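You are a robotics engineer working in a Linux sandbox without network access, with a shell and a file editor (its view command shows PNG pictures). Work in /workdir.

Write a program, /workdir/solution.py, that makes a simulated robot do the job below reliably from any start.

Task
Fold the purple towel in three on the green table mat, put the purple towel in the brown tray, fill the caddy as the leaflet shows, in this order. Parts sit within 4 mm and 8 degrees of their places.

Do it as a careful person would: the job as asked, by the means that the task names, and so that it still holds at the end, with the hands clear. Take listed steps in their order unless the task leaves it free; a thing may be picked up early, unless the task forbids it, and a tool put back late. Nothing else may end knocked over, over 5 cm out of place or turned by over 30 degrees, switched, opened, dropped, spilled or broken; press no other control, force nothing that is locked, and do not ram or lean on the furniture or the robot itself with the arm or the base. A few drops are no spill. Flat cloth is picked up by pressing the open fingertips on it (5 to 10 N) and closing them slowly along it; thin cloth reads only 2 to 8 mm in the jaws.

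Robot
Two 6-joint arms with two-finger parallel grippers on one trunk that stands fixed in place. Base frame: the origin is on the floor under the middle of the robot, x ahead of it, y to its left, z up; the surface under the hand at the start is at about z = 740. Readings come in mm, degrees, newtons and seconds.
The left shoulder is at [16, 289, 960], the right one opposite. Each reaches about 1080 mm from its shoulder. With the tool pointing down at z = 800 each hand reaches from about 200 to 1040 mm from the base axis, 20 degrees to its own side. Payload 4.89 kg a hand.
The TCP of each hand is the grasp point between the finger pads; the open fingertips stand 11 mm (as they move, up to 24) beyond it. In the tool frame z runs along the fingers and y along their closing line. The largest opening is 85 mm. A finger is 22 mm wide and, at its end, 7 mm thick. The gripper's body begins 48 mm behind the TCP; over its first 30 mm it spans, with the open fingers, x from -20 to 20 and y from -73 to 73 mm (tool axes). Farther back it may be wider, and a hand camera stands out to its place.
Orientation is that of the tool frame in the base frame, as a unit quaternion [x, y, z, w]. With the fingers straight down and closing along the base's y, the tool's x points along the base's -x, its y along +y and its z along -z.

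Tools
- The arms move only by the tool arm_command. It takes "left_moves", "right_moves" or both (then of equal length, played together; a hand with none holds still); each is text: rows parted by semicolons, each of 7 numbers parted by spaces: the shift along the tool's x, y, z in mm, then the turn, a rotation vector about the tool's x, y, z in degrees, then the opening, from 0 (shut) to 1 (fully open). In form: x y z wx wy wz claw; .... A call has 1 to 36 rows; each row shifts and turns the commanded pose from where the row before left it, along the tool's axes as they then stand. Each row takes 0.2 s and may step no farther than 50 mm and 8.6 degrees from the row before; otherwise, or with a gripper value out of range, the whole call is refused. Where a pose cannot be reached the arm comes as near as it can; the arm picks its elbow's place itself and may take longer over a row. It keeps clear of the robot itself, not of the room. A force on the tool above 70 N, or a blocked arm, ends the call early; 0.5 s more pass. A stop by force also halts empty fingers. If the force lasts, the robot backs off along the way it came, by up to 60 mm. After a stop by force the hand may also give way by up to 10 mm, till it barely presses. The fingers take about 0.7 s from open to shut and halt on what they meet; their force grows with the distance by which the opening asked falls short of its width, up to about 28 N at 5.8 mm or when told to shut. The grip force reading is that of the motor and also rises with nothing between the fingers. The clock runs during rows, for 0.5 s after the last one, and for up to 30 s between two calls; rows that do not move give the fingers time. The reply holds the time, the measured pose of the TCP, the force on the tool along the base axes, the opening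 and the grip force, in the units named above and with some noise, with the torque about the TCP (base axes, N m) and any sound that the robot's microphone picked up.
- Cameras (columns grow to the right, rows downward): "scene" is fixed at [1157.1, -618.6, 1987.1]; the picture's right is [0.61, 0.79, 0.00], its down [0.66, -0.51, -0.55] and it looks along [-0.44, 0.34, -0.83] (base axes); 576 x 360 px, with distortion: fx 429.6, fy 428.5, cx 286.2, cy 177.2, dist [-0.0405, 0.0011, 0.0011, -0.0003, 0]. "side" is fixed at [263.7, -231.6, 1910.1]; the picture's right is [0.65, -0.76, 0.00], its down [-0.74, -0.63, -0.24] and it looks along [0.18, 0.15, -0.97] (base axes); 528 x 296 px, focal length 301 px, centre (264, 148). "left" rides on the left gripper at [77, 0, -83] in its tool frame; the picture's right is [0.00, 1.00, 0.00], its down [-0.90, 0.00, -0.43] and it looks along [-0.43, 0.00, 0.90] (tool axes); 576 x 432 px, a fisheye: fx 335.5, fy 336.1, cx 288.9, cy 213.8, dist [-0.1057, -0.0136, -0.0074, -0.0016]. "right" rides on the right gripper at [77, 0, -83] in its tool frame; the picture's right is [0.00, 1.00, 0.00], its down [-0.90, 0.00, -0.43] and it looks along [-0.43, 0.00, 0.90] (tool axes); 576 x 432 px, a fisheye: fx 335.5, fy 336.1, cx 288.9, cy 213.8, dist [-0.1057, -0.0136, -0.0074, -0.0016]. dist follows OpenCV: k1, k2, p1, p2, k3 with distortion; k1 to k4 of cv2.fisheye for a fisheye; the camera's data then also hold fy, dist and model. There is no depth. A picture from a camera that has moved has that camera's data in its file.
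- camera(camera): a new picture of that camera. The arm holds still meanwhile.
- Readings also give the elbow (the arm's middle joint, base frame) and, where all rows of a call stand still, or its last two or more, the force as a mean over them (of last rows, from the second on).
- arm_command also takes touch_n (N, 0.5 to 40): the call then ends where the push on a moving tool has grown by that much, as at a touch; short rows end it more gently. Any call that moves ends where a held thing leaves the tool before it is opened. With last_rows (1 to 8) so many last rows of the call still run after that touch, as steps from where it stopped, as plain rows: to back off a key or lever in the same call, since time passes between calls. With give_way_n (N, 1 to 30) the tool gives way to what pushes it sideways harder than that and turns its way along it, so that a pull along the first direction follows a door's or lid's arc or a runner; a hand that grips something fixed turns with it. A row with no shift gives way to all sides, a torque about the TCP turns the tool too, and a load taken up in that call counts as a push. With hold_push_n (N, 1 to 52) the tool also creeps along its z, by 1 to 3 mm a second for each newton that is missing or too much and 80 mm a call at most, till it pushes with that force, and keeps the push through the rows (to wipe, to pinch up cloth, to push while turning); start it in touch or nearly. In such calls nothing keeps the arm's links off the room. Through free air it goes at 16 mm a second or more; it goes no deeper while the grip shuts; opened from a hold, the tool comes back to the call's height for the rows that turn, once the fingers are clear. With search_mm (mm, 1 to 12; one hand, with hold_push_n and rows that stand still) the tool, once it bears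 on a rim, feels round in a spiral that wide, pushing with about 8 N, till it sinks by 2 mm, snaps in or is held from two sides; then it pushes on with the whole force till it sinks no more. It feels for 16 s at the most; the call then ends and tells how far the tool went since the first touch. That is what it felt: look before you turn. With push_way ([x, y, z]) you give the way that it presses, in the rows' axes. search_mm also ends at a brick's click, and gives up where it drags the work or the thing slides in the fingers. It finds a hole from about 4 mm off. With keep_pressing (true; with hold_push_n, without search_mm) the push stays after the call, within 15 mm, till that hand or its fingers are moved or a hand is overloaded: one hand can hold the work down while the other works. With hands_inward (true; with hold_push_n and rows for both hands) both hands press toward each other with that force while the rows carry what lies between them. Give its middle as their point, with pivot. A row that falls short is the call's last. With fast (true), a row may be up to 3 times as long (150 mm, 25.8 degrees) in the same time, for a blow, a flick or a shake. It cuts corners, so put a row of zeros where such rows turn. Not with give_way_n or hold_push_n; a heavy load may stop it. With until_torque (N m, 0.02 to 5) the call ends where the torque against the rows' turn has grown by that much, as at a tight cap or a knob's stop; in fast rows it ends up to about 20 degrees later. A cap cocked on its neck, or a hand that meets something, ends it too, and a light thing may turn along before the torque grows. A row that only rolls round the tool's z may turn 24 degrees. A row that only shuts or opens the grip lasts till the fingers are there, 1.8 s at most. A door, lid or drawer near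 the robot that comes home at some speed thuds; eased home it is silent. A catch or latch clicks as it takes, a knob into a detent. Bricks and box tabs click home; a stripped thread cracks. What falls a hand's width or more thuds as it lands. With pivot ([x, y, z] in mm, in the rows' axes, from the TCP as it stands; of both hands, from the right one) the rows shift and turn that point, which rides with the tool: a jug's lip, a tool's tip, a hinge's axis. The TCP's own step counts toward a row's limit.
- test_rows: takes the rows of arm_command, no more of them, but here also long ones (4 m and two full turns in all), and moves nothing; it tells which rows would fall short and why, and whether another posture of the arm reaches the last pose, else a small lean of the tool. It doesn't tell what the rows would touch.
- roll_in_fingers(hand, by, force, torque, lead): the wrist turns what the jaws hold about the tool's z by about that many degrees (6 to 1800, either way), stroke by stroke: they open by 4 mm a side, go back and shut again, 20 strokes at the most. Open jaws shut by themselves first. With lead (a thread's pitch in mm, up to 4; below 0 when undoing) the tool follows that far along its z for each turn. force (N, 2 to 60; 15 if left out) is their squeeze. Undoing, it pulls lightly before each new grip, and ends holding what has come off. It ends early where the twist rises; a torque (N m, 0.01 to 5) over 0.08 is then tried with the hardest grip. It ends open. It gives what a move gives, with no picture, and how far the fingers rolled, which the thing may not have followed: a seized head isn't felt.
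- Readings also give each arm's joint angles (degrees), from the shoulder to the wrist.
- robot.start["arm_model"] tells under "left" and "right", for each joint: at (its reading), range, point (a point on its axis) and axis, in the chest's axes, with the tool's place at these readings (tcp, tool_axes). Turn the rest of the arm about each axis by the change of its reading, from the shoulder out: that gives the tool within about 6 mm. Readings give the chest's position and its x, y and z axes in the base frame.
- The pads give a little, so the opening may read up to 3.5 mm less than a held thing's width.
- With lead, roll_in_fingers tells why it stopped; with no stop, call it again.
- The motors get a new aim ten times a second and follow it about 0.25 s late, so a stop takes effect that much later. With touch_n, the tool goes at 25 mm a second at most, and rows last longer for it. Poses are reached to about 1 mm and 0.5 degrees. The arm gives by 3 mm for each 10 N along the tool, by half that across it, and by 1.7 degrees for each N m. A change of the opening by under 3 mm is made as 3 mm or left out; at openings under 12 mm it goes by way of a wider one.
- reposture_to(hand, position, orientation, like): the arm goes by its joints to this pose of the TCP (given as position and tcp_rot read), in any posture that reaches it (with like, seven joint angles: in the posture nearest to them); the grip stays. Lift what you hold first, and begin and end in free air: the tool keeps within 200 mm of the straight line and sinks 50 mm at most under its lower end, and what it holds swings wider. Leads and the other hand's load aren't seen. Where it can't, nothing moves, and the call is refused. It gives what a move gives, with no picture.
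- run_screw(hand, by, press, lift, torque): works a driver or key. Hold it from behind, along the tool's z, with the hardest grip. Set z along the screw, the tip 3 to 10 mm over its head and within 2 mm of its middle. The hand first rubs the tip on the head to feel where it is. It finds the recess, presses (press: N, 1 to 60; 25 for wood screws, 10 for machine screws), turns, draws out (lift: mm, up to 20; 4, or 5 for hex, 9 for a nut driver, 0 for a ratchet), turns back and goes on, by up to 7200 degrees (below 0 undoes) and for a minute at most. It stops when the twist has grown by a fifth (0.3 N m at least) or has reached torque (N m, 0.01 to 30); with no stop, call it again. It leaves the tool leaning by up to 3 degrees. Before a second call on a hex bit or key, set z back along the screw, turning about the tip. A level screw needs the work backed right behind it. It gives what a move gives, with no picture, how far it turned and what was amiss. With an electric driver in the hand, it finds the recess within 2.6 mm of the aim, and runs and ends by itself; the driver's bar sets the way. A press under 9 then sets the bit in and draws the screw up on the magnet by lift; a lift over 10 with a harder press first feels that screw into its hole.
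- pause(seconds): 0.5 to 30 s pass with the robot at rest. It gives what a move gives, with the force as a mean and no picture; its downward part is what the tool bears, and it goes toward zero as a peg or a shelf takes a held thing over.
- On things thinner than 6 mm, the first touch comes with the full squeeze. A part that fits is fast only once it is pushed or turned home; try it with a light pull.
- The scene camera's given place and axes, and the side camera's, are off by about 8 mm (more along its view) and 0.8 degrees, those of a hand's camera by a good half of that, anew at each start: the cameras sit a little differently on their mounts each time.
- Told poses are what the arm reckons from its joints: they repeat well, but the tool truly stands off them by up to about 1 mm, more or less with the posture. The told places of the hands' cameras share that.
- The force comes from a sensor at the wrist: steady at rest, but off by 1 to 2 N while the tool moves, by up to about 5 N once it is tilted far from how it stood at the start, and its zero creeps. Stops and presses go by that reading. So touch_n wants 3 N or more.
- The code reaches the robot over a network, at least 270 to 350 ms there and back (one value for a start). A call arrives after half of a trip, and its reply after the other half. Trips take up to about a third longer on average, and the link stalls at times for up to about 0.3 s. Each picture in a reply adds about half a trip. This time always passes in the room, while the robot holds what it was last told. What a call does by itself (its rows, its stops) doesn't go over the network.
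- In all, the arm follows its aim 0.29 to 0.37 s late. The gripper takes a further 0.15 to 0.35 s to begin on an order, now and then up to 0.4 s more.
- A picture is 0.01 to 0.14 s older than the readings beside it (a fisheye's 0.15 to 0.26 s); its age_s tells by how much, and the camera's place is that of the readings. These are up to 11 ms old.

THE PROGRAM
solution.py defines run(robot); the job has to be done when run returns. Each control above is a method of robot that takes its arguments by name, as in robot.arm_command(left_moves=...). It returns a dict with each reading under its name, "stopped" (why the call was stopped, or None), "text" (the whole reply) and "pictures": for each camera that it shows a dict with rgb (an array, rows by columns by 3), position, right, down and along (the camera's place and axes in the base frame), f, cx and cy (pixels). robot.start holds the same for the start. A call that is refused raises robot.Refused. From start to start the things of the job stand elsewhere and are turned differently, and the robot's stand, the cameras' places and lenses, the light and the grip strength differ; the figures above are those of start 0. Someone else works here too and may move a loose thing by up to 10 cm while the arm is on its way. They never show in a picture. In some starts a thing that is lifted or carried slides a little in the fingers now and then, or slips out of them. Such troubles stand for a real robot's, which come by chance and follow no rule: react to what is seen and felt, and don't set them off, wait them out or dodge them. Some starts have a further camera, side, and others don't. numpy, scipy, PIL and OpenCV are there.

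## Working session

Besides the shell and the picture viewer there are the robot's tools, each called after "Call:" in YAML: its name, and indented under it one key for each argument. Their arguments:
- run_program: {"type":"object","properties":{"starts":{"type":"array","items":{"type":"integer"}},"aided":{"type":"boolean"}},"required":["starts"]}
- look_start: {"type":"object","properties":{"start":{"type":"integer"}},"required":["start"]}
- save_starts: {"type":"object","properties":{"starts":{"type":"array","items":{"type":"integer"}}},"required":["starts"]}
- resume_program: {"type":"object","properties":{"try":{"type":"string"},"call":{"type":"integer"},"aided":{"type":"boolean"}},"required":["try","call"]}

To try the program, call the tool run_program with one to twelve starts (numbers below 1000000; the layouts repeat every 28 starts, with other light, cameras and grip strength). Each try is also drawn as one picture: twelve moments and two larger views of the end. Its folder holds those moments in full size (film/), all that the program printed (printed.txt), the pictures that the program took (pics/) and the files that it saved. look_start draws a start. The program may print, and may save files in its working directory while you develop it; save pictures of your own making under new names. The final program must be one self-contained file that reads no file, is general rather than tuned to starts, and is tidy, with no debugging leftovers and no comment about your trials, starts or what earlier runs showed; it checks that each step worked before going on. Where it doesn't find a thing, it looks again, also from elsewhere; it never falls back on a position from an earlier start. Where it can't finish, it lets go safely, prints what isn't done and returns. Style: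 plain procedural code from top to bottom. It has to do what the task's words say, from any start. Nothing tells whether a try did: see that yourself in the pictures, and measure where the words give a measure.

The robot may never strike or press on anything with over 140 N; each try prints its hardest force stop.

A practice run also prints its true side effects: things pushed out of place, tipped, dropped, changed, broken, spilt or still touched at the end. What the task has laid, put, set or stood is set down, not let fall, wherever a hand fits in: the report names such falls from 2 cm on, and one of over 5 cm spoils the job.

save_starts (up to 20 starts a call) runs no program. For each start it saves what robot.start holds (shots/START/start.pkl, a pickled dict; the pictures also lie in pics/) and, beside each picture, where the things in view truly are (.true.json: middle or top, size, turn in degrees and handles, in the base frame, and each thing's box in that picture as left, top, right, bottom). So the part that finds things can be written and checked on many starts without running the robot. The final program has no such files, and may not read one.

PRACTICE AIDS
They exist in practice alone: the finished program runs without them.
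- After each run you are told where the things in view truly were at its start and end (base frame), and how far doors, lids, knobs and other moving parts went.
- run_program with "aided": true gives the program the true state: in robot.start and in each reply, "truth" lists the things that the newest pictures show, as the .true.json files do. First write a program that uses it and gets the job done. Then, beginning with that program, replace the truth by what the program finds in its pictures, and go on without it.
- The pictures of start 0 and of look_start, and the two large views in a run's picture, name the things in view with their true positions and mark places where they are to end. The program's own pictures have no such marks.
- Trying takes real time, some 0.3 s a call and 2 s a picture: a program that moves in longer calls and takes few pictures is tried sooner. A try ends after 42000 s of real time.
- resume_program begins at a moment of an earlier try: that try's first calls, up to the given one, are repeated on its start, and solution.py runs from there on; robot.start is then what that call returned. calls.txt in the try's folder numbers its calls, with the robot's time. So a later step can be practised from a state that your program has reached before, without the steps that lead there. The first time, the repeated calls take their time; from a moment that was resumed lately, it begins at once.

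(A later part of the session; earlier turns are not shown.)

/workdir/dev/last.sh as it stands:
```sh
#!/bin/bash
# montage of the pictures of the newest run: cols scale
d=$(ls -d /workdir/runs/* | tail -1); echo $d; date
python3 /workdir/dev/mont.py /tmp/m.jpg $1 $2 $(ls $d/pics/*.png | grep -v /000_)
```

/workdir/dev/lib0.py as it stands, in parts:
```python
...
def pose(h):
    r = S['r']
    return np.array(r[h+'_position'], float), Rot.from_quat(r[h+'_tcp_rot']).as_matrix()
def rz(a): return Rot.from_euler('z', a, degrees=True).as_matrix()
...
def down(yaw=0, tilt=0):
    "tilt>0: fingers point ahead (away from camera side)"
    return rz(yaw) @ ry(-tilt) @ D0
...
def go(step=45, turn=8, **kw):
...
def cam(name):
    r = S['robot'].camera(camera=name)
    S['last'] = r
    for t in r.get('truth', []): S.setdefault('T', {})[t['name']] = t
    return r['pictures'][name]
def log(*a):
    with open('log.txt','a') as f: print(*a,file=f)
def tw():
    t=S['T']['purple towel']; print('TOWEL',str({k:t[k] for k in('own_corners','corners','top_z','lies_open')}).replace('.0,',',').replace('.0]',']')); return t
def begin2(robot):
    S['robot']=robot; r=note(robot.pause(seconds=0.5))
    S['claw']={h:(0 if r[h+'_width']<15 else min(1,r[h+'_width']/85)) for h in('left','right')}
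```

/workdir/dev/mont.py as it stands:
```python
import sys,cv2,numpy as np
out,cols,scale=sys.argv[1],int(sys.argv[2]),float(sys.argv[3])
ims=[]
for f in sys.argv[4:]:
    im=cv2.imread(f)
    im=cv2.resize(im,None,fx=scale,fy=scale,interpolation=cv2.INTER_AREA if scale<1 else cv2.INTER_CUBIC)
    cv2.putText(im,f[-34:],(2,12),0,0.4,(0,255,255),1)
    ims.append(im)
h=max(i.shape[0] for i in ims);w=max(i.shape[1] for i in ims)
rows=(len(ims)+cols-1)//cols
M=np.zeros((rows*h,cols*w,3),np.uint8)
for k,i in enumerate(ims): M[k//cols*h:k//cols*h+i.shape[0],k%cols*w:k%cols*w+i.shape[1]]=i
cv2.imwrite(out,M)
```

Call:
resume_program:
  try: "006_start15"
  call: 15
  aided: true

```text
start 15: the program ran to its end; ended at 89 s after 13 calls; force stops 0; side effects: none; picture: runs/007_start15/film.png
truly, at the start (base frame, mm): purple towel middle [405.0, -160.0, 743.0], its own corners [[249.0, -383.0, 744.0], [547.0, -386.0, 743.0], [552.0, 56.0, 744.0], [258.0, 59.0, 743.0]], 100% lying open; green table mat top [405.0, -160.0, 740.0], turned -90.0 degrees; tray top [404.0, -529.0, 745.0], turned -82.0 degrees; white soap caddy middle [482.0, 185.0, 759.0], turned -90.0 degrees; slatted drainer middle [249.0, 244.0, 756.0], turned -72.0 degrees; pink soap middle [318.0, 133.0, 757.0], turned 83.0 degrees; small orange bottle middle [462.0, 83.0, 762.0], turned -78.0 degrees; small green bottle middle [358.0, 195.0, 784.0], turned 97.0 degrees; small blue bottle middle [350.0, 247.0, 784.0], turned -90.0 degrees; caddy board middle [390.0, 185.0, 744.0], turned -90.0 degrees; green linen box middle [559.0, 371.0, 775.0], turned -92.0 degrees; leaflet middle [752.0, -45.0, 873.0], turned -76.0 degrees; brown tray middle [404.0, -529.0, 754.0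], turned -82.0 degrees; teal t-shirt middle [740.0, -663.0, 770.0], its own corners (two of the hem, then the upper outer ends) [[686.0, -679.0, 741.0], [698.0, -617.0, 741.0], [722.0, -567.0, 741.0], [785.0, -681.0, 741.0]], the middle of its top edge [728.0, -612.0, 773.0], 21% lying open
truly, at the end (base frame, mm): purple towel middle [411.0, -545.0, 762.0], its own corners [[251.0, -498.0, 749.0], [539.0, -452.0, 757.0], [568.0, -579.0, 771.0], [277.0, -589.0, 761.0]], 28% lying open; green table mat top [405.0, -160.0, 740.0], turned -90.0 degrees; tray top [404.0, -529.0, 745.0], turned -82.0 degrees; white soap caddy middle [482.0, 185.0, 759.0], turned -90.0 degrees; slatted drainer middle [249.0, 244.0, 756.0], turned -72.0 degrees; pink soap middle [318.0, 133.0, 757.0], turned 83.0 degrees; small orange bottle middle [464.0, 87.0, 762.0], turned -66.0 degrees; small green bottle middle [358.0, 195.0, 784.0], turned 97.0 degrees; small blue bottle middle [350.0, 247.0, 784.0], turned -90.0 degrees; brown tray middle [404.0, -529.0, 754.0], turned -82.0 degrees; leaflet middle [752.0, -45.0, 873.0], turned -76.0 degrees; teal t-shirt middle [740.0, -663.0, 770.0], its own corners (two of the hem, then the upper outer ends) [[686.0, -679.0, 741.0], [698.0, -617.0, 741.0], [722.0, -567.0, 741.0], [785.0, -681.0, 741.0]], the middle of its top edge [728.0, -612.0, 773.0], 21% lying open; banded pack of pillowcases middle [328.0, -936.0, 967.0], turned 179.0 degrees; banded pack of pillowcases middle [328.0, -936.0, 932.0], turned -178.0 degrees; banded pack of pillowcases middle [327.0, -936.0, 897.0], turned -178.0 degrees
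TOWEL {'own_corners': [[467, -37, 1051], [614, 2, 883], [608, -77, 863], [479, -75, 1060]], 'corners': [[467, -37, 1051], [537, -127, 1020], [613, -78, 873], [614, 2, 883]], 'top_z': 1107, 'lies_open': 0.1}
TOWEL {'own_corners': [[260, -528, 751], [541, -452, 757], [568, -577, 775], [282, -570, 762]], 'corners': [[260, -528, 751], [282, -582, 759], [563, -586, 763], [541, -452, 757]], 'top_z': 807, 'lies_open': 0.24}
TOWEL {'own_corners': [[251, -498, 749], [539, -452, 757], [568, -579, 771], [277, -589, 761]], 'corners': [[251, -498, 749], [269, -596, 762], [562, -587, 760], [539, -452, 757]], 'top_z': 790, 'lies_open': 0.28}
```

```bash
cd /workdir; dev/last.sh 4 0.8; d=$(ls -d runs/* | tail -1); cut -c1-260 $d/log.txt; tail -2 $d/calls.txt
```

```text
/workdir/runs/007_start15
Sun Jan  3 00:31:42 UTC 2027
t=52.7 [('left', [450.1, 200.1, 1000.1], [-0.2, 1.4, -0.2], 85.1), ('right', [434.6, -109.4, 1020.8], [-1.2, 0.1, -0.2], 85.1)] None []
t=56.1 [('right', [281.4, -57.3, 768.5], [-0.1, -0.5, 1.3], 85.1)] None []
t=65.9 [('right', [282.1, -57.1, 773.7], [0.2, -0.3, 8.6], 15.7)] None []
t=71.2 [('right', [498.4, -58.1, 1097.9], [-0.3, -0.2, -0.7], 14.7)] None []
t=76.6 [('left', [451.1, -181.0, 1000.5], [0.4, 1.9, -0.3], 85.1), ('right', [542.6, -509.9, 1098.7], [-0.5, -0.1, -0.5], 14.7)] None []
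t=83.4 [('right', [293.5, -545.8, 797.8], [0.8, 0.1, 0.3], 14.7)] None ["right hand out of reach, approached as far as the arm can: row 29 (row 29: the arm would meet the robot's body; short by 15.0 mm and 0.0 degrees)"]
t=85.4 [('right', [293.2, -545.4, 796.3], [0.8, 0.0, 0.3], 14.7)] None ["right hand out of reach, approached as far as the arm can: row 2 (row 2: the arm would meet the robot's body; short by 0.0 mm and 0.0 degrees)"]
t=88.0 [('right', [433.6, -524.8, 999.5], [-1.2, -0.3, -0.3], 85.1)] None []
27 88.0 s arm_command
28 88.4 s camera
```

View /tmp/m.jpg

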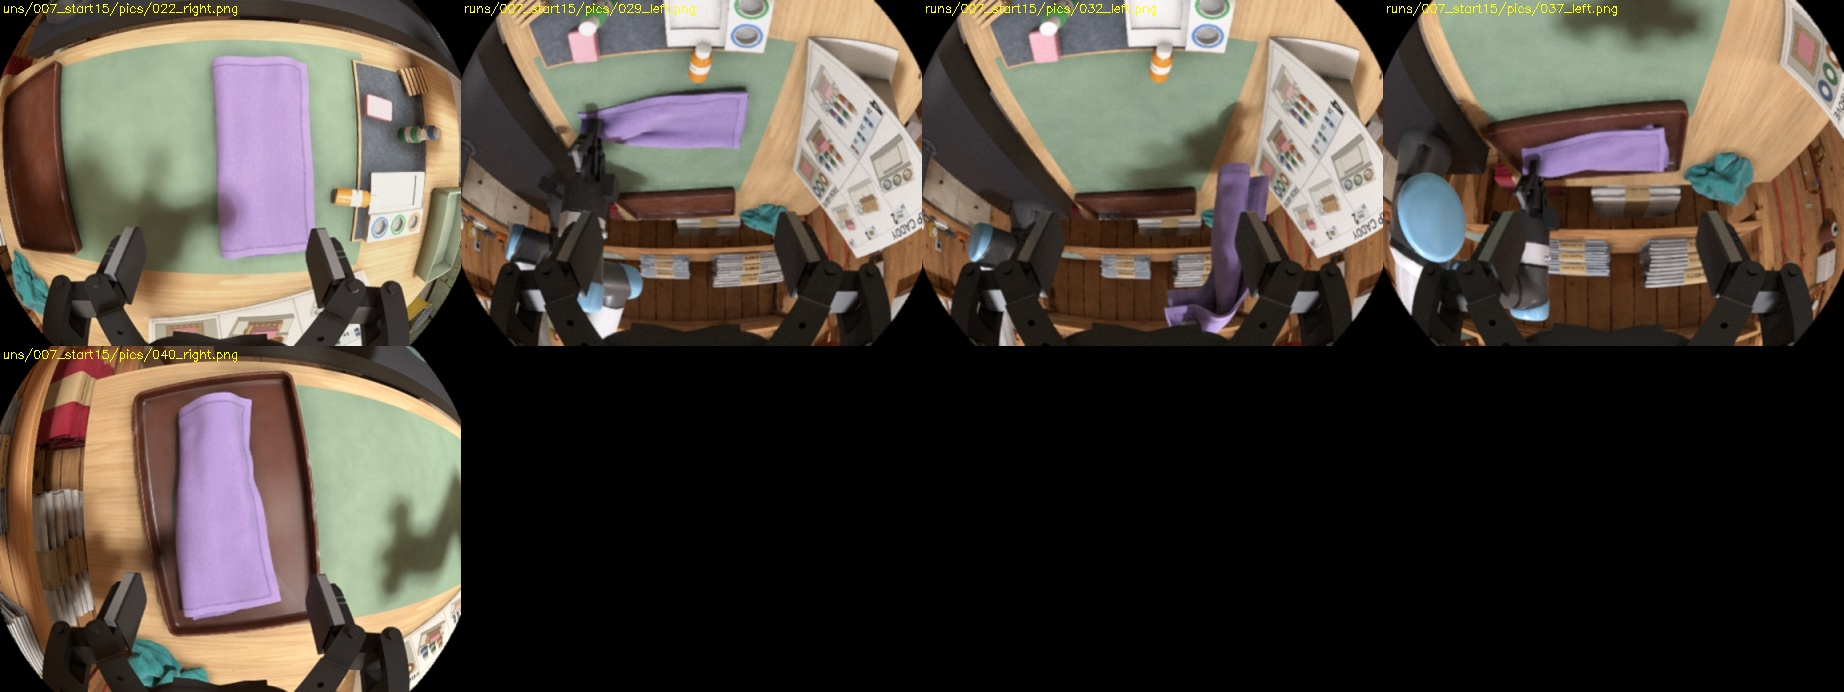

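```bash
cd /workdir; cat > dev/e5.py <<'E'
Z=np.array([0,0,1.])
def run(robot):
    begin2(robot)
    go(left=[((450,200,1000),down(-90,40),1)],right=[(None,)])
    p=np.array([525,-50,0.]); op=70/85
    go(right=[(p+900*Z,down(0),op),(p+800*Z,),(p+770*Z,None,None,4)])
    go(right=[(None,None,op,7),(None,None,0,14),(None,None,0,2)],hold_push_n=8)
    cam('left')
    go(right=[((505,-50,850),),((430,-50,980),),((340,-50,1100),)],step=25)
    cam('left');tw()
    c=np.array([404,-529,0.]); u=rz(8)[:,0]
    go(right=[(c-u*80+1100*Z,down(8))],left=[((450,-180,1000),)],step=25)
    go(right=[(c-u*140+1070*Z,),(c-u*140+1035*Z,),(c-u*90+990*Z,),(c+u*90+815*Z,),(c+u*122+785*Z,)],step=15)
    cam('left');tw()
    go(right=[(None,None,0,5),(None,None,op,14),(None,None,op,2)],hold_push_n=4)
    go(right=[(c+u*122+900*Z,),(c+u*30+1000*Z,down(0,-20),1)])
    cam('right');tw()
E
cat dev/lib0.py dev/e5.py > solution.py
```

```text
(no output)
```

Call:
resume_program:
  try: "006_start15"
  call: 15
  aided: true

```text
start 15: the program ran to its end; ended at 92 s after 13 calls; force stops 0; side effects: none; picture: runs/008_start15/film.png
truly, at the start (base frame, mm): purple towel middle [405.0, -160.0, 743.0], its own corners [[249.0, -383.0, 744.0], [547.0, -386.0, 743.0], [552.0, 56.0, 744.0], [258.0, 59.0, 743.0]], 100% lying open; green table mat top [405.0, -160.0, 740.0], turned -90.0 degrees; tray top [404.0, -529.0, 745.0], turned -82.0 degrees; white soap caddy middle [482.0, 185.0, 759.0], turned -90.0 degrees; slatted drainer middle [249.0, 244.0, 756.0], turned -72.0 degrees; pink soap middle [318.0, 133.0, 757.0], turned 83.0 degrees; small orange bottle middle [462.0, 83.0, 762.0], turned -78.0 degrees; small green bottle middle [358.0, 195.0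, 784.0], turned 97.0 degrees; small blue bottle middle [350.0, 247.0, 784.0], turned -90.0 degrees; caddy board middle [390.0, 185.0, 744.0], turned -90.0 degrees; green linen box middle [559.0, 371.0, 775.0], turned -92.0 degrees; leaflet middle [752.0, -45.0, 873.0], turned -76.0 degrees; brown tray middle [404.0, -529.0, 754.0], turned -82.0 degrees; teal t-shirt middle [740.0, -663.0, 770.0], its own corners (two of the hem, then the upper outer ends) [[686.0, -679.0, 741.0], [698.0, -617.0, 741.0], [722.0, -567.0, 741.0], [785.0, -681.0, 741.0]], the middle of its top edge [728.0, -612.0, 773.0], 21% lying open
truly, at the end (base frame, mm): purple towel middle [406.0, -535.0, 761.0], its own corners [[252.0, -470.0, 750.0], [515.0, -460.0, 748.0], [543.0, -532.0, 754.0], [273.0, -594.0, 770.0]], 29% lying open; green table mat top [405.0, -160.0, 740.0], turned -90.0 degrees; tray top [404.0, -529.0, 745.0], turned -82.0 degrees; white soap caddy middle [482.0, 185.0, 759.0], turned -90.0 degrees; slatted drainer middle [249.0, 244.0, 756.0], turned -72.0 degrees; pink soap middle [318.0, 133.0, 757.0], turned 83.0 degrees; small orange bottle middle [464.0, 87.0, 762.0], turned -66.0 degrees; small green bottle middle [358.0, 195.0, 784.0], turned 97.0 degrees; small blue bottle middle [350.0, 247.0, 784.0], turned -90.0 degrees; brown tray middle [404.0, -529.0, 754.0], turned -82.0 degrees; leaflet middle [752.0, -45.0, 873.0], turned -76.0 degrees; teal t-shirt middle [740.0, -663.0, 770.0], its own corners (two of the hem, then the upper outer ends) [[686.0, -679.0, 741.0], [698.0, -617.0, 741.0], [722.0, -567.0, 741.0], [785.0, -681.0, 741.0]], the middle of its top edge [728.0, -612.0, 773.0], 21% lying open; banded pack of pillowcases middle [328.0, -936.0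, 967.0], turned 179.0 degrees; banded pack of pillowcases middle [328.0, -936.0, 932.0], turned -178.0 degrees; banded pack of pillowcases middle [327.0, -936.0, 897.0], turned -178.0 degrees; caddy board middle [390.0, 185.0, 744.0], turned -90.0 degrees
TOWEL {'own_corners': [[316, 35, 860], [361, -16, 1037], [376, -66, 1048], [256, -65, 857]], 'corners': [[247, -57, 859], [296, -113, 1004], [376, -69, 1038], [316, 35, 860]], 'top_z': 1102, 'lies_open': 0.09}
TOWEL {'own_corners': [[252, -469, 750], [514, -465, 749], [542, -529, 751], [272, -594, 771]], 'corners': [[252, -469, 750], [275, -618, 756], [543, -537, 754], [514, -465, 749]], 'top_z': 792, 'lies_open': 0.27}
TOWEL {'own_corners': [[252, -470, 750], [515, -460, 748], [543, -532, 754], [273, -594, 770]], 'corners': [[252, -470, 750], [275, -618, 756], [550, -543, 760], [515, -460, 748]], 'top_z': 793, 'lies_open': 0.29}
```

```bash
cd /workdir; dev/last.sh 5 0.7; d=$(ls -d runs/* | tail -1); cut -c1-260 $d/log.txt; tail -2 $d/calls.txt
```

```text
/workdir/runs/008_start15
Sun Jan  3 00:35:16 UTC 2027
t=52.8 [('left', [450.4, 200.3, 999.9], [0.1, 1.6, 0.0], 85.1), ('right', [434.7, -109.4, 1020.7], [-1.3, 0.1, -0.2], 85.1)] None []
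t=56.0 [('right', [525.0, -49.6, 770.5], [-0.8, -0.2, 1.2], 70.1)] None []
t=64.2 [('right', [524.8, -49.8, 773.6], [0.1, -2.1, 8.0], 14.1)] None []
t=69.2 [('right', [341.8, -50.7, 1097.8], [-0.2, -0.1, -0.7], 13.1)] None []
t=74.8 [('left', [450.9, -180.4, 999.6], [0.2, 1.5, -0.4], 85.1), ('right', [322.6, -540.1, 1098.8], [-0.1, 0.0, -0.3], 11.5)] None []
t=82.5 [('right', [524.4, -508.9, 787.1], [-5.2, -0.8, 4.4], 11.5)] None []
t=88.4 [('right', [525.3, -509.3, 776.9], [-0.3, 0.0, 0.6], 70.4)] None []
t=91.1 [('right', [433.4, -524.3, 999.7], [-0.5, -0.4, -0.1], 85.1)] None []
27 91.1 s arm_command
28 91.4 s camera
```

View /tmp/m.jpg

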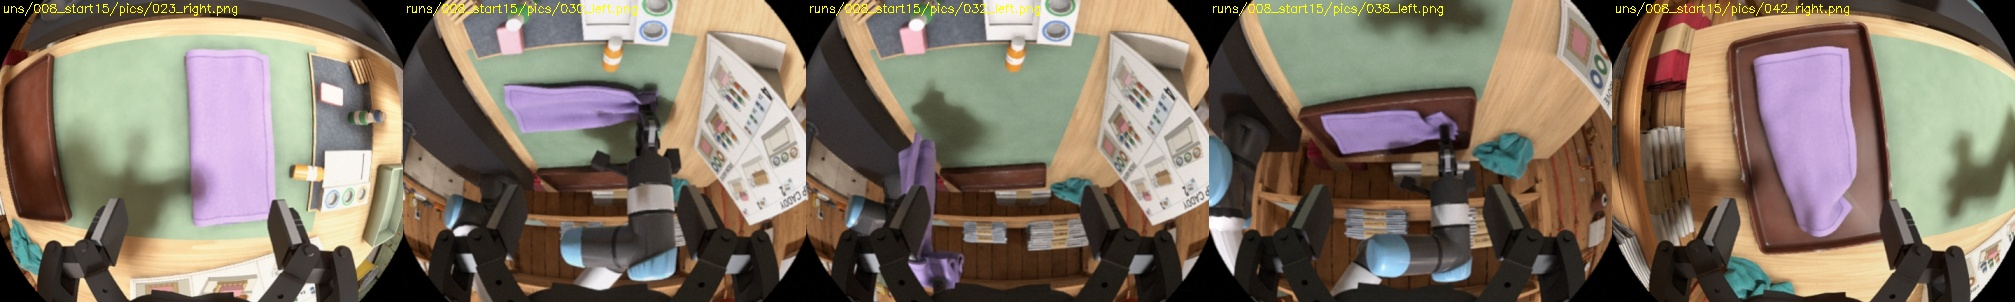

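```bash
cd /workdir; cat > dev/e5.py <<'E'
Z=np.array([0,0,1.])
def tip(w): return 24-57.15+np.sqrt(57.15**2-(w/2-5.5)**2)
def run(robot):
    begin2(robot)
    go(left=[((450,200,1000),down(-90,55),1)],right=[(None,)])
    p=np.array([512,-52,0.]); op=1
    go(right=[(p+900*Z,down(0),op),(p+800*Z,),(p+768*Z,None,None,4)])
    go(right=[(None,None,op,7),(None,None,0,16),(None,None,0,2)],hold_push_n=8)
    go(right=[((495,-52,850),down(0,25)),((430,-52,980),down(0,55)),((380,-52,1090),down(0,65))],step=25)
    cam('left');tw()
    c=np.array([404,-529,0.]); u=rz(8)[:,0]
    go(right=[(c-u*0+1090*Z,down(8,30))],left=[((450,-180,1000),down(-90,45))],step=25)
    go(right=[(c-u*135+1050*Z,down(8,10)),(c-u*135+1020*Z,),(c-u*90+980*Z,),(c+u*80+820*Z,down(8,10)),(c+u*110+790*Z,down(8))],step=15)
    cam('left');tw()
    go(right=[(None,None,0,5)],hold_push_n=6)
    q=pose('right')[0]
    go(right=[(q+Z*(tip(w)-tip(15)),None,w/85) for w in np.linspace(15,85,15)]+[(None,None,1,2)])
    cam('left');tw()
    go(right=[(c+u*122+900*Z,),(c+u*30+1000*Z,down(0,-20),1)])
    cam('right');tw()
E
cat dev/lib0.py dev/e5.py > solution.py
```

```text
(no output)
```

Call:
resume_program:
  try: "006_start15"
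  call: 15
  aided: true

```text
start 15: the program crashed; ended at 72 s after 9 calls; force stops 0; side effects: gt towel is still touched; picture: runs/009_start15/film.png
truly, at the start (base frame, mm): purple towel middle [405.0, -160.0, 743.0], its own corners [[249.0, -383.0, 744.0], [547.0, -386.0, 743.0], [552.0, 56.0, 744.0], [258.0, 59.0, 743.0]], 100% lying open; green table mat top [405.0, -160.0, 740.0], turned -90.0 degrees; tray top [404.0, -529.0, 745.0], turned -82.0 degrees; white soap caddy middle [482.0, 185.0, 759.0], turned -90.0 degrees; slatted drainer middle [249.0, 244.0, 756.0], turned -72.0 degrees; pink soap middle [318.0, 133.0, 757.0], turned 83.0 degrees; small orange bottle middle [462.0, 83.0, 762.0], turned -78.0 degrees; small green bottle middle [358.0, 195.0, 784.0], turned 97.0 degrees; small blue bottle middle [350.0, 247.0, 784.0], turned -90.0 degrees; caddy board middle [390.0, 185.0, 744.0], turned -90.0 degrees; green linen box middle [559.0, 371.0, 775.0], turned -92.0 degrees; leaflet middle [752.0, -45.0, 873.0], turned -76.0 degrees; brown tray middle [404.0, -529.0, 754.0], turned -82.0 degrees; teal t-shirt middle [740.0, -663.0, 770.0], its own corners (two of the hem, then the upper outer ends) [[686.0, -679.0, 741.0], [698.0, -617.0, 741.0], [722.0, -567.0, 741.0], [785.0, -681.0, 741.0]], the middle of its top edge [728.0, -612.0, 773.0], 21% lying open
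truly, at the end (base frame, mm): purple towel middle [374.0, -365.0, 981.0], its own corners [[365.0, -293.0, 846.0], [437.0, -319.0, 1071.0], [451.0, -382.0, 1092.0], [308.0, -395.0, 850.0]], 11% lying open; green table mat top [405.0, -160.0, 740.0], turned -90.0 degrees; tray top [404.0, -529.0, 745.0], turned -82.0 degrees; white soap caddy middle [482.0, 185.0, 759.0], turned -90.0 degrees; slatted drainer middle [249.0, 244.0, 756.0], turned -72.0 degrees; pink soap middle [318.0, 133.0, 757.0], turned 83.0 degrees; small orange bottle middle [464.0, 87.0, 762.0], turned -66.0 degrees; small green bottle middle [358.0, 195.0, 784.0], turned 97.0 degrees; small blue bottle middle [350.0, 247.0, 784.0], turned -90.0 degrees; leaflet middle [752.0, -45.0, 873.0], turned -76.0 degrees; caddy board middle [390.0, 185.0, 744.0], turned -90.0 degrees; brown tray middle [404.0, -529.0, 754.0], turned -82.0 degrees
TOWEL {'own_corners': [[347, 13, 831], [428, -9, 1088], [428, -72, 1110], [330, -96, 838]], 'corners': [[313, -37, 835], [333, -106, 834], [450, -66, 1100], [428, -9, 1088]], 'top_z': 1123, 'lies_open': 0.1}
Traceback (most recent call last):
  File "solution.py", line 81, in run
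    go(right=[(c-u*135+1050*Z,down(8,10)),(c-u*135+1020*Z,),(c-u*90+980*Z,),(c+u*80+820*Z,down(8,10)),(c+u*110+790*Z,down(8))],step=15)
    ~~^^^^^^^^^^^^^^^^^^^^^^^^^^^^^^^^^^^^^^^^^^^^^^^^^^^^^^^^^^^^^^^^^^^^^^^^^^^^^^^^^^^^^^^^^^^^^^^^^^^^^^^^^^^^^^^^^^^^^^^^^^^^^^^^^
  File "solution.py", line 56, in go
    return play(paths, **kw)
  File "solution.py", line 35, in play
    r = note(S['robot'].arm_command(**{h+'_moves': rows_of(h, P[i:i+36]) for h, P in paths.items()}, **kw))
             ~~~~~~~~~~~~~~~~~~~~~~^^^^^^^^^^^^^^^^^^^^^^^^^^^^^^^^^^^^^^^^^^^^^^^^^^^^^^^^^^^^^^^^^^^^^^^
Refused: row 1 steps farther than a row can; nothing moved
```

```bash
cd /workdir; d=$(ls -d runs/* | tail -1); python3 dev/mont.py /tmp/m.jpg 4 0.85 $(ls $d/pics/*.png | tail -4); cut -c1-260 $d/log.txt
```

```text
t=52.7 [('left', [449.7, 200.1, 999.9], [-0.1, 1.7, -0.5], 85.1), ('right', [434.6, -109.4, 1020.8], [-1.2, 0.3, -0.2], 85.1)] None []
t=55.9 [('right', [512.1, -51.6, 767.9], [-0.1, -0.1, 0.6], 85.1)] None []
t=62.1 [('right', [512.0, -51.7, 774.1], [-0.7, -2.0, 7.8], 15.2)] None []
t=66.2 [('right', [380.6, -53.1, 1086.4], [2.2, -1.1, -1.3], 14.4)] None []
t=70.5 [('left', [449.4, -66.2, 999.4], [0.0, 1.7, -0.9], 85.1), ('right', [395.1, -365.4, 1090.0], [1.8, -0.2, -1.2], 14.4)] None ["right hand out of reach, approached as far as the arm can: row 14 (row 14: the arm would meet the robot's body; short by 21.0 m
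t=71.8 [('right', [395.0, -365.4, 1089.9], [1.8, -0.1, -1.3], 14.4)] None ["right hand out of reach, approached as far as the arm can: row 1 (row 1: the arm would meet the robot's body; short by 14.0 mm and 2.0 degrees)"]
```

View /tmp/m.jpg

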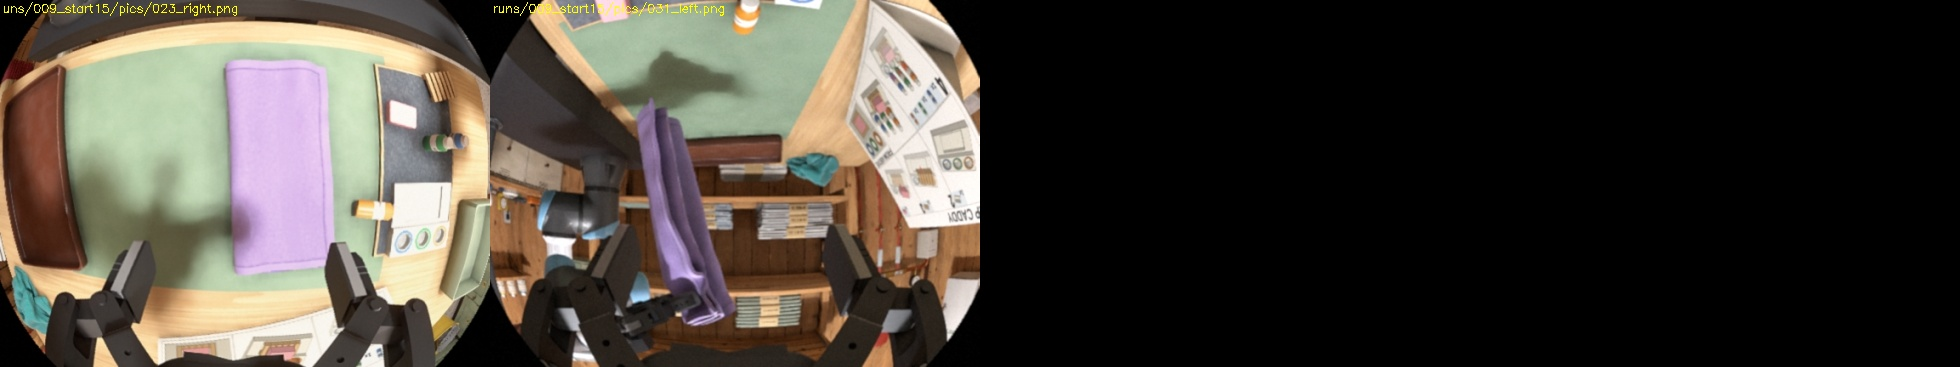

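```bash
cd /workdir; cat > dev/e5.py <<'E'
Z=np.array([0,0,1.])
def tip(w): return 24-57.15+np.sqrt(57.15**2-(w/2-5.5)**2)
def run(robot):
    begin2(robot)
    go(left=[((450,200,1000),down(-90,55),1)],right=[(None,)])
    p=np.array([294,-60,0.]); op=1
    go(right=[(p+900*Z,down(0,-12),op),(p+800*Z,),(p+770*Z,None,None,4)])
    go(right=[(None,None,op,7),(None,None,0,16),(None,None,0,2)],hold_push_n=8)
    go(right=[((310,-60,850),down(0,-35)),((390,-60,980),down(0,-60)),((480,-60,1090),down(0,-70))],step=25)
    tw
    c=np.array([404,-529,0.]); u=rz(8)[:,0]
    go(right=[(c+u*140+1090*Z,down(8,-70))],left=[((450,-180,1000),down(-90,45))],step=25)
    go(right=[(c+u*140+1015*Z,),(c+u*95+975*Z,down(8,-65)),(c-u*80+820*Z,down(8,-25)),(c-u*110+790*Z,down(8,-12))],step=15)
    cam('left');tw()
    go(right=[(None,None,0,5)],hold_push_n=6)
    q=pose('right')[0]; a=pose('right')[1][:,2]
    go(right=[(q-a*(tip(w)-tip(15)),None,w/85) for w in np.linspace(15,85,15)]+[(None,None,1,2)])
    cam('left');tw()
    go(right=[(c-u*100+900*Z,),(c+u*30+1000*Z,down(0,-20),1)])
    cam('right');tw()
    for m in ['300 0 200 0 0 0 1','0 0 0 0 0 200 1','-600 0 0 0 0 0 1','0 350 0 0 0 0 1','0 10 0 0 0 0 1']:
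        r=robot.test_rows(right_moves=m); log({k:v for k,v in r.items() if k not in('text','truth')})
    go(left=[((450,200,1000),down(0,0))])
    for i in range(3): go(left=[(None,)])
    go(left=[((450,200,900),down(0,0)),(None,None,None,2)])
    for i in range(2): go(left=[(None,)])
    go(left=[((450,200,900),down(0,0))])
    go(left=[((450.5,200.5,900),down(0,0))])
E
cat dev/lib0.py dev/e5.py > solution.py
```

```text
(no output)
```

Call:
resume_program:
  try: "006_start15"
  call: 15
  aided: true

```text
start 15: the program ran to its end; ended at 110 s after 27 calls; force stops 0; side effects: none; picture: runs/010_start15/film.png
truly, at the start (base frame, mm): purple towel middle [405.0, -160.0, 743.0], its own corners [[249.0, -383.0, 744.0], [547.0, -386.0, 743.0], [552.0, 56.0, 744.0], [258.0, 59.0, 743.0]], 100% lying open; green table mat top [405.0, -160.0, 740.0], turned -90.0 degrees; tray top [404.0, -529.0, 745.0], turned -82.0 degrees; white soap caddy middle [482.0, 185.0, 759.0], turned -90.0 degrees; slatted drainer middle [249.0, 244.0, 756.0], turned -72.0 degrees; pink soap middle [318.0, 133.0, 757.0], turned 83.0 degrees; small orange bottle middle [462.0, 83.0, 762.0], turned -78.0 degrees; small green bottle middle [358.0, 195.0, 784.0], turned 97.0 degrees; small blue bottle middle [350.0, 247.0, 784.0], turned -90.0 degrees; caddy board middle [390.0, 185.0, 744.0], turned -90.0 degrees; green linen box middle [559.0, 371.0, 775.0], turned -92.0 degrees; leaflet middle [752.0, -45.0, 873.0], turned -76.0 degrees; brown tray middle [404.0, -529.0, 754.0], turned -82.0 degrees; teal t-shirt middle [740.0, -663.0, 770.0], its own corners (two of the hem, then the upper outer ends) [[686.0, -679.0, 741.0], [698.0, -617.0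, 741.0], [722.0, -567.0, 741.0], [785.0, -681.0, 741.0]], the middle of its top edge [728.0, -612.0, 773.0], 21% lying open
truly, at the end (base frame, mm): purple towel middle [403.0, -539.0, 760.0], its own corners [[247.0, -505.0, 748.0], [534.0, -452.0, 769.0], [559.0, -577.0, 760.0], [278.0, -589.0, 768.0]], 29% lying open; green table mat top [405.0, -160.0, 740.0], turned -90.0 degrees; tray top [404.0, -529.0, 745.0], turned -82.0 degrees; white soap caddy middle [482.0, 185.0, 759.0], turned -90.0 degrees; slatted drainer middle [249.0, 244.0, 756.0], turned -72.0 degrees; pink soap middle [318.0, 133.0, 757.0], turned 83.0 degrees; small orange bottle middle [464.0, 87.0, 762.0], turned -66.0 degrees; small green bottle middle [358.0, 195.0, 784.0], turned 97.0 degrees; small blue bottle middle [350.0, 247.0, 784.0], turned -90.0 degrees; caddy board middle [390.0, 185.0, 744.0], turned -90.0 degrees; green linen box middle [559.0, 371.0, 775.0], turned -92.0 degrees; brown tray middle [404.0, -529.0, 754.0], turned -82.0 degrees; leaflet middle [752.0, -45.0, 873.0], turned -76.0 degrees; teal t-shirt middle [740.0, -663.0, 770.0], its own corners (two of the hem, then the upper outer ends) [[686.0, -679.0, 741.0], [698.0, -617.0, 741.0], [722.0, -567.0, 741.0], [785.0, -681.0, 741.0]], the middle of its top edge [728.0, -612.0, 773.0], 21% lying open; banded pack of pillowcases middle [328.0, -936.0, 967.0], turned 179.0 degrees; banded pack of pillowcases middle [328.0, -936.0, 932.0], turned -178.0 degrees
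TOWEL {'own_corners': [[249, -522, 748], [533, -452, 771], [558, -575, 767], [274, -568, 762]], 'corners': [[249, -522, 748], [272, -586, 764], [558, -575, 767], [530, -444, 751]], 'top_z': 804, 'lies_open': 0.26}
TOWEL {'own_corners': [[247, -504, 748], [534, -452, 770], [559, -577, 760], [280, -591, 763]], 'corners': [[247, -504, 748], [272, -600, 749], [559, -577, 760], [530, -444, 750]], 'top_z': 788, 'lies_open': 0.29}
TOWEL {'own_corners': [[247, -505, 748], [534, -452, 769], [559, -577, 760], [278, -589, 768]], 'corners': [[247, -505, 748], [272, -598, 753], [559, -577, 760], [530, -444, 750]], 'top_z': 792, 'lies_open': 0.29}
```

```bash
cd /workdir; d=$(ls -d runs/* | tail -1); python3 dev/mont.py /tmp/m.jpg 3 1 $(ls $d/pics/*.png | tail -3); cut -c1-460 $d/log.txt
```

```text
t=52.7 [('left', [449.7, 200.1, 999.9], [-0.1, 1.7, -0.5], 85.1), ('right', [434.6, -109.4, 1020.8], [-1.2, 0.3, -0.2], 85.1)] None []
t=56.1 [('right', [294.2, -60.5, 770.5], [-1.0, -0.2, 0.9], 85.1)] None []
t=65.3 [('right', [294.4, -60.3, 773.5], [-0.6, -1.7, 8.8], 16.0)] None []
t=69.8 [('right', [480.2, -62.5, 1086.8], [-3.5, -0.2, -2.3], 15.7)] None []
t=74.6 [('left', [449.3, -180.5, 1000.5], [0.1, 1.7, -0.3], 85.1), ('right', [545.2, -509.9, 1089.4], [-3.6, -0.2, -1.8], 15.2)] None []
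t=81.4 [('right', [296.4, -544.5, 790.4], [-0.2, 0.4, 3.4], 15.2)] None []
t=83.9 [('right', [296.2, -544.5, 788.9], [-1.7, 1.2, 4.9], 15.2)] None []
t=90.0 [('right', [292.8, -545.3, 774.3], [-1.0, -0.3, 0.8], 85.1)] None []
t=92.9 [('right', [433.2, -525.1, 1000.3], [-0.9, 0.0, -0.1], 85.1)] None []
{'stopped': None, 'right hand would fall short': "row 1 (row 1: the arm would meet the robot's body; short by 93.0 mm and 0.0 degrees; no clear posture reaches the last pose from here)", 'pictures': {}}
{'stopped': None, 'every row is in reach': '', 'pictures': {}}
{'stopped': None, 'right hand would fall short': 'row 1 (row 1: joint 3 at its end (1 is at the shoulder); short by 122.0 mm and 0.0 degrees; no clear posture reaches the last pose from here)', 'pictures': {}}
{'stopped': None, 'every row is in reach': '', 'pictures': {}}
{'stopped': None, 'every row is in reach': '', 'pictures': {}}
t=98.9 [('left', [450.0, 199.7, 1001.3], [0.5, -0.2, -0.5], 85.1)] None []
t=100.1 [('left', [449.8, 199.4, 1001.5], [-0.1, -0.3, -0.1], 85.1)] None []
t=101.3 [('left', [449.8, 199.4, 1001.5], [0.1, -0.3, 0.1], 85.1)] None []
t=102.6 [('left', [449.8, 199.4, 1001.5], [-0.1, -0.2, -0.1], 85.1)] None []
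t=104.6 [('left', [450.9, 200.2, 900.1], [0.6, -0.4, 0.2], 85.1)] None []
t=105.8 [('left', [450.9, 200.2, 900.2], [0.4, 0.2, 0.0], 85.1)] None []
t=107.1 [('left', [450.9, 200.2, 900.2], [0.2, 0.3, 0.1], 85.1)] None []
t=108.3 [('left', [449.4, 199.5, 899.4], [-0.1, 0.4, 0.2], 85.1)] None []
t=109.5 [('left', [450.6, 200.9, 900.5], [0.2, -0.1, -0.3], 85.1)] None []
```

View /tmp/m.jpg

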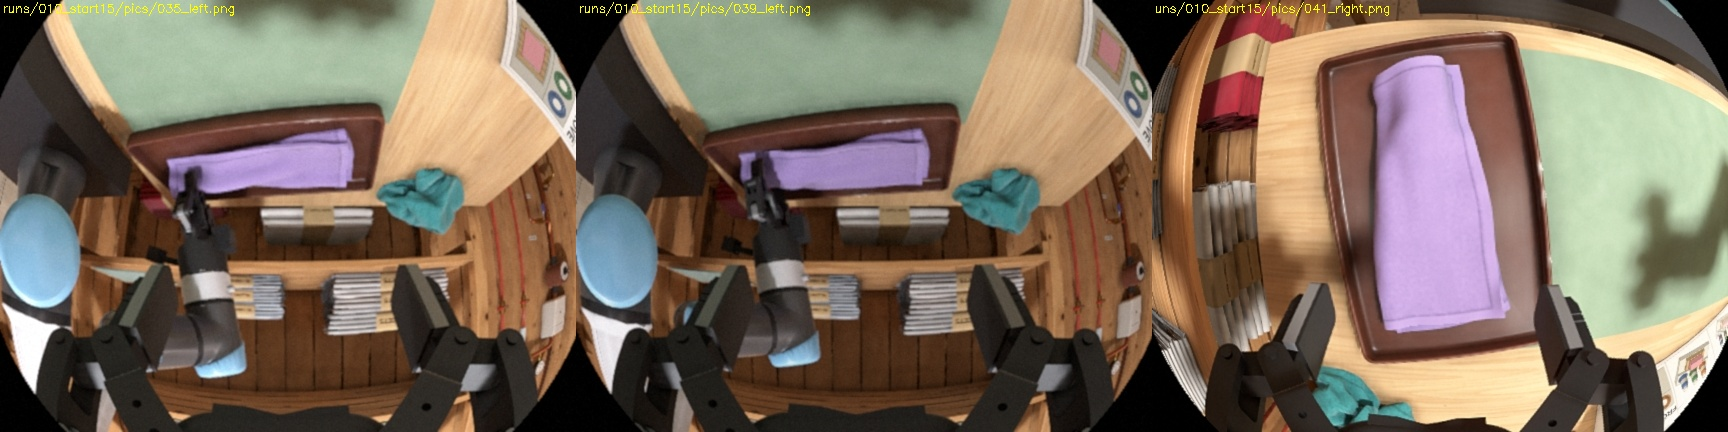

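```bash
cd /workdir; sed -n 26,32p runs/010_start15/calls.txt; cat > dev/e5.py <<'E'
Z=np.array([0,0,1.])
def tip(w): return 24-57.15+np.sqrt(57.15**2-(w/2-5.5)**2)
def run(robot):
    begin2(robot)
    c=np.array([404,-529,0.]); u=rz(8)[:,0]
    p=np.array([285,-550,0.]); R=down(8,-12)
    go(right=[(p+850*Z,R,0.15)])
    go(right=[(p+765*Z,)],step=5,touch_n=4)
    cam('left');tw()
    q=pose('right')[0]; a=R[:,2]
    go(right=[(q-a*(tip(w)-tip(13)),None,w/85) for w in np.linspace(13,85,12)]+[(None,None,1,2)])
    cam('left');tw()
    go(right=[(c-u*100+900*Z,),(c+u*30+1000*Z,down(0,-20),1)])
    cam('right');tw()
E
cat dev/lib0.py dev/e5.py > solution.py
```

```text
26 90.3 s camera
27 92.9 s arm_command
28 93.3 s camera
29 93.8 s test_rows
30 94.2 s test_rows
31 94.5 s test_rows
32 94.9 s test_rows
```

Call:
resume_program:
  try: "010_start15"
  call: 28
  aided: true

```text
start 15: the program ran to its end; ended at 109 s after 8 calls; force stops 0; side effects: none; picture: runs/011_start15/film.png
truly, at the start (base frame, mm): purple towel middle [405.0, -160.0, 743.0], its own corners [[249.0, -383.0, 744.0], [547.0, -386.0, 743.0], [552.0, 56.0, 744.0], [258.0, 59.0, 743.0]], 100% lying open; green table mat top [405.0, -160.0, 740.0], turned -90.0 degrees; tray top [404.0, -529.0, 745.0], turned -82.0 degrees; white soap caddy middle [482.0, 185.0, 759.0], turned -90.0 degrees; slatted drainer middle [249.0, 244.0, 756.0], turned -72.0 degrees; pink soap middle [318.0, 133.0, 757.0], turned 83.0 degrees; small orange bottle middle [462.0, 83.0, 762.0], turned -78.0 degrees; small green bottle middle [358.0, 195.0, 784.0], turned 97.0 degrees; small blue bottle middle [350.0, 247.0, 784.0], turned -90.0 degrees; caddy board middle [390.0, 185.0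, 744.0], turned -90.0 degrees; green linen box middle [559.0, 371.0, 775.0], turned -92.0 degrees; leaflet middle [752.0, -45.0, 873.0], turned -76.0 degrees; brown tray middle [404.0, -529.0, 754.0], turned -82.0 degrees; teal t-shirt middle [740.0, -663.0, 770.0], its own corners (two of the hem, then the upper outer ends) [[686.0, -679.0, 741.0], [698.0, -617.0, 741.0], [722.0, -567.0, 741.0], [785.0, -681.0, 741.0]], the middle of its top edge [728.0, -612.0, 773.0], 21% lying open
truly, at the end (base frame, mm): purple towel middle [403.0, -536.0, 759.0], its own corners [[243.0, -493.0, 748.0], [534.0, -452.0, 769.0], [558.0, -577.0, 761.0], [273.0, -580.0, 768.0]], 30% lying open; green table mat top [405.0, -160.0, 740.0], turned -90.0 degrees; tray top [404.0, -529.0, 745.0], turned -82.0 degrees; white soap caddy middle [482.0, 185.0, 759.0], turned -90.0 degrees; slatted drainer middle [249.0, 244.0, 756.0], turned -72.0 degrees; pink soap middle [318.0, 133.0, 757.0], turned 83.0 degrees; small orange bottle middle [464.0, 87.0, 762.0], turned -66.0 degrees; small green bottle middle [358.0, 195.0, 784.0], turned 97.0 degrees; small blue bottle middle [350.0, 247.0, 784.0], turned -90.0 degrees; brown tray middle [404.0, -529.0, 754.0], turned -82.0 degrees; leaflet middle [752.0, -45.0, 873.0], turned -76.0 degrees; teal t-shirt middle [740.0, -663.0, 770.0], its own corners (two of the hem, then the upper outer ends) [[686.0, -679.0, 741.0], [698.0, -617.0, 741.0], [722.0, -567.0, 741.0], [785.0, -681.0, 741.0]], the middle of its top edge [728.0, -612.0, 773.0], 21% lying open; banded pack of pillowcases middle [328.0, -936.0, 967.0], turned 179.0 degrees; banded pack of pillowcases middle [328.0, -936.0, 932.0], turned -178.0 degrees; banded pack of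 pillowcases middle [327.0, -936.0, 897.0], turned -178.0 degrees
TOWEL {'own_corners': [[244, -498, 748], [534, -452, 770], [558, -577, 761], [278, -591, 766]], 'corners': [[244, -498, 748], [267, -596, 765], [558, -577, 761], [530, -444, 751]], 'top_z': 783, 'lies_open': 0.3}
TOWEL {'own_corners': [[243, -493, 748], [534, -452, 769], [558, -576, 761], [273, -574, 770]], 'corners': [[243, -493, 748], [269, -592, 760], [558, -576, 761], [530, -444, 751]], 'top_z': 783, 'lies_open': 0.29}
TOWEL {'own_corners': [[243, -493, 748], [534, -452, 769], [558, -577, 761], [273, -580, 768]], 'corners': [[243, -493, 748], [270, -596, 756], [558, -577, 761], [530, -444, 751]], 'top_z': 784, 'lies_open': 0.3}
```

```bash
cd /workdir; d=$(ls -d runs/* | tail -1); python3 dev/mont.py /tmp/m.jpg 3 1 $(ls $d/pics/*.png | tail -3); cut -c1-260 $d/log.txt
```

```text
t=96.9 [('right', [285.1, -549.7, 849.9], [-1.0, -0.4, -0.2], 12.5)] None []
t=100.6 [('right', [285.2, -550.0, 790.7], [-1.1, 0.3, 2.1], 12.0)] stopped in row 14 (right hand): the force on the tool changed by as much as was asked; the commanded pose now lies on the row's line, as far along as the tool got ["stopped in row 14 (right ha
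t=105.4 [('right', [282.2, -550.5, 777.4], [-0.5, -0.2, 0.3], 85.1)] None []
t=108.3 [('right', [432.4, -525.0, 1000.5], [-1.1, -0.4, 0.1], 85.1)] None []
```

View /tmp/m.jpg

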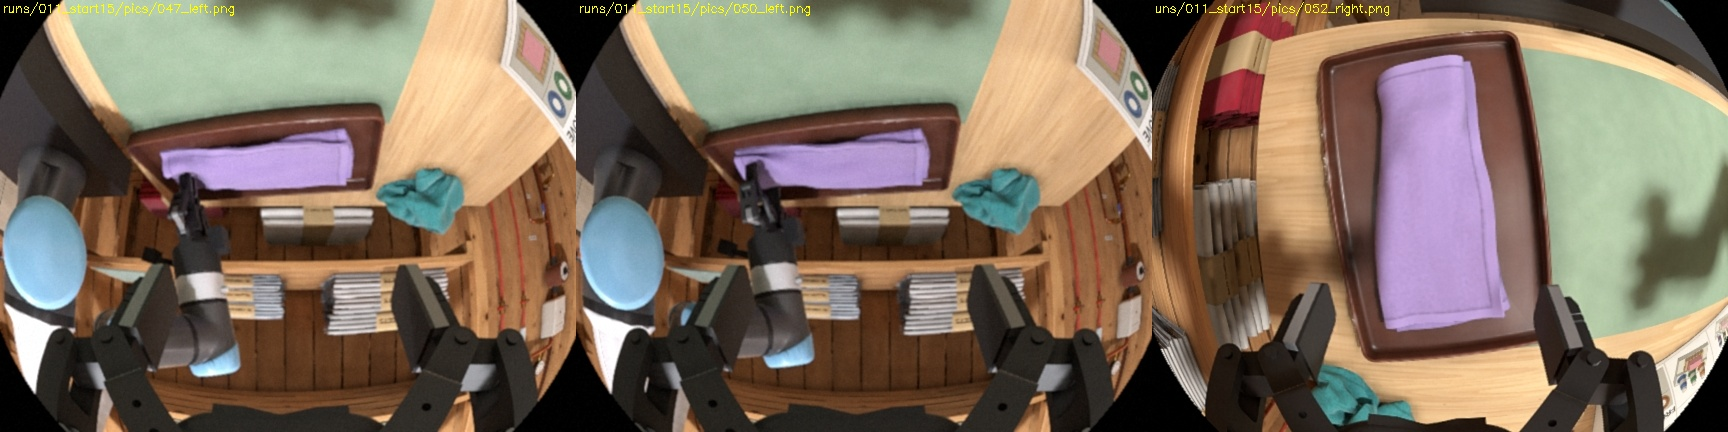

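```bash
cd /workdir; cat > dev/e5.py <<'E'
Z=np.array([0,0,1.])
def tip(w): return 24-57.15+np.sqrt(57.15**2-(w/2-5.5)**2)
def run(robot):
    begin2(robot)
    go(left=[((500,200,1000),down(-90,55),1)],right=[(None,)])
    p=np.array([298,-60,0.]); op=70/85
    go(right=[(p+900*Z,down(90),op),(p+800*Z,),(p+772*Z,None,None,4)])
    go(right=[(None,None,op,5),(None,None,0,12),(None,None,0,2)],hold_push_n=8)
    cam('left')
    go(right=[((310,-60,850),),((390,-60,970),),((480,-60,1050),)],step=25)
    cam('left');tw()
    c=np.array([404,-529,0.]); u=rz(8)[:,0]
    go(right=[(c+u*140+1050*Z,down(98))],left=[((450,-180,1000),down(-90,45))],step=30)
    go(right=[(c+u*140+990*Z,),(c+u*95+950*Z,),(c-u*50+820*Z,),(c-u*75+785*Z,)],step=20)
    cam('left');tw()
    go(right=[(c-u*115+783*Z,None,op,8),(c-u*120+900*Z,),(c+u*30+1000*Z,down(0,-20),1)])
    cam('right');tw()
E
cat dev/lib0.py dev/e5.py > solution.py
```

```text
(no output)
```

Call:
resume_program:
  try: "006_start15"
  call: 15
  aided: true

```text
start 15: the program ran to its end; ended at 83 s after 12 calls; force stops 0; side effects: gt towel is still touched; picture: runs/012_start15/film.png
truly, at the start (base frame, mm): purple towel middle [405.0, -160.0, 743.0], its own corners [[249.0, -383.0, 744.0], [547.0, -386.0, 743.0], [552.0, 56.0, 744.0], [258.0, 59.0, 743.0]], 100% lying open; green table mat top [405.0, -160.0, 740.0], turned -90.0 degrees; tray top [404.0, -529.0, 745.0], turned -82.0 degrees; white soap caddy middle [482.0, 185.0, 759.0], turned -90.0 degrees; slatted drainer middle [249.0, 244.0, 756.0], turned -72.0 degrees; pink soap middle [318.0, 133.0, 757.0], turned 83.0 degrees; small orange bottle middle [462.0, 83.0, 762.0], turned -78.0 degrees; small green bottle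 middle [358.0, 195.0, 784.0], turned 97.0 degrees; small blue bottle middle [350.0, 247.0, 784.0], turned -90.0 degrees; caddy board middle [390.0, 185.0, 744.0], turned -90.0 degrees; green linen box middle [559.0, 371.0, 775.0], turned -92.0 degrees; leaflet middle [752.0, -45.0, 873.0], turned -76.0 degrees; brown tray middle [404.0, -529.0, 754.0], turned -82.0 degrees; teal t-shirt middle [740.0, -663.0, 770.0], its own corners (two of the hem, then the upper outer ends) [[686.0, -679.0, 741.0], [698.0, -617.0, 741.0], [722.0, -567.0, 741.0], [785.0, -681.0, 741.0]], the middle of its top edge [728.0, -612.0, 773.0], 21% lying open
truly, at the end (base frame, mm): purple towel middle [417.0, -542.0, 760.0], its own corners [[276.0, -485.0, 748.0], [542.0, -451.0, 755.0], [567.0, -572.0, 781.0], [287.0, -580.0, 763.0]], 30% lying open; green table mat top [405.0, -160.0, 740.0], turned -90.0 degrees; tray top [404.0, -529.0, 745.0], turned -82.0 degrees; white soap caddy middle [482.0, 185.0, 759.0], turned -90.0 degrees; slatted drainer middle [249.0, 244.0, 756.0], turned -72.0 degrees; pink soap middle [318.0, 133.0, 757.0], turned 83.0 degrees; small orange bottle middle [464.0, 87.0, 762.0], turned -66.0 degrees; small green bottle middle [358.0, 195.0, 784.0], turned 97.0 degrees; small blue bottle middle [350.0, 247.0, 784.0], turned -90.0 degrees; brown tray middle [404.0, -529.0, 754.0], turned -82.0 degrees; leaflet middle [752.0, -45.0, 873.0], turned -76.0 degrees; banded pack of pillowcases middle [327.0, -936.0, 897.0], turned -178.0 degrees; banded pack of pillowcases middle [328.0, -936.0, 932.0], turned -178.0 degrees; banded pack of pillowcases middle [328.0, -936.0, 967.0], turned 179.0 degrees; caddy board middle [390.0, 185.0, 744.0], turned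 -90.0 degrees
TOWEL {'own_corners': [[447, 5, 1020], [517, -3, 796], [538, -77, 793], [449, -92, 1031]], 'corners': [[437, -114, 1040], [526, -105, 839], [517, -3, 796], [447, 5, 1020]], 'top_z': 1049, 'lies_open': 0.08}
TOWEL {'own_corners': [[289, -482, 759], [547, -451, 753], [571, -567, 784], [301, -574, 766]], 'corners': [[289, -482, 759], [292, -599, 763], [570, -579, 775], [547, -451, 753]], 'top_z': 791, 'lies_open': 0.28}
TOWEL {'own_corners': [[276, -485, 748], [542, -451, 755], [567, -572, 781], [287, -580, 763]], 'corners': [[276, -485, 748], [287, -605, 758], [565, -583, 772], [542, -451, 755]], 'top_z': 788, 'lies_open': 0.3}
```

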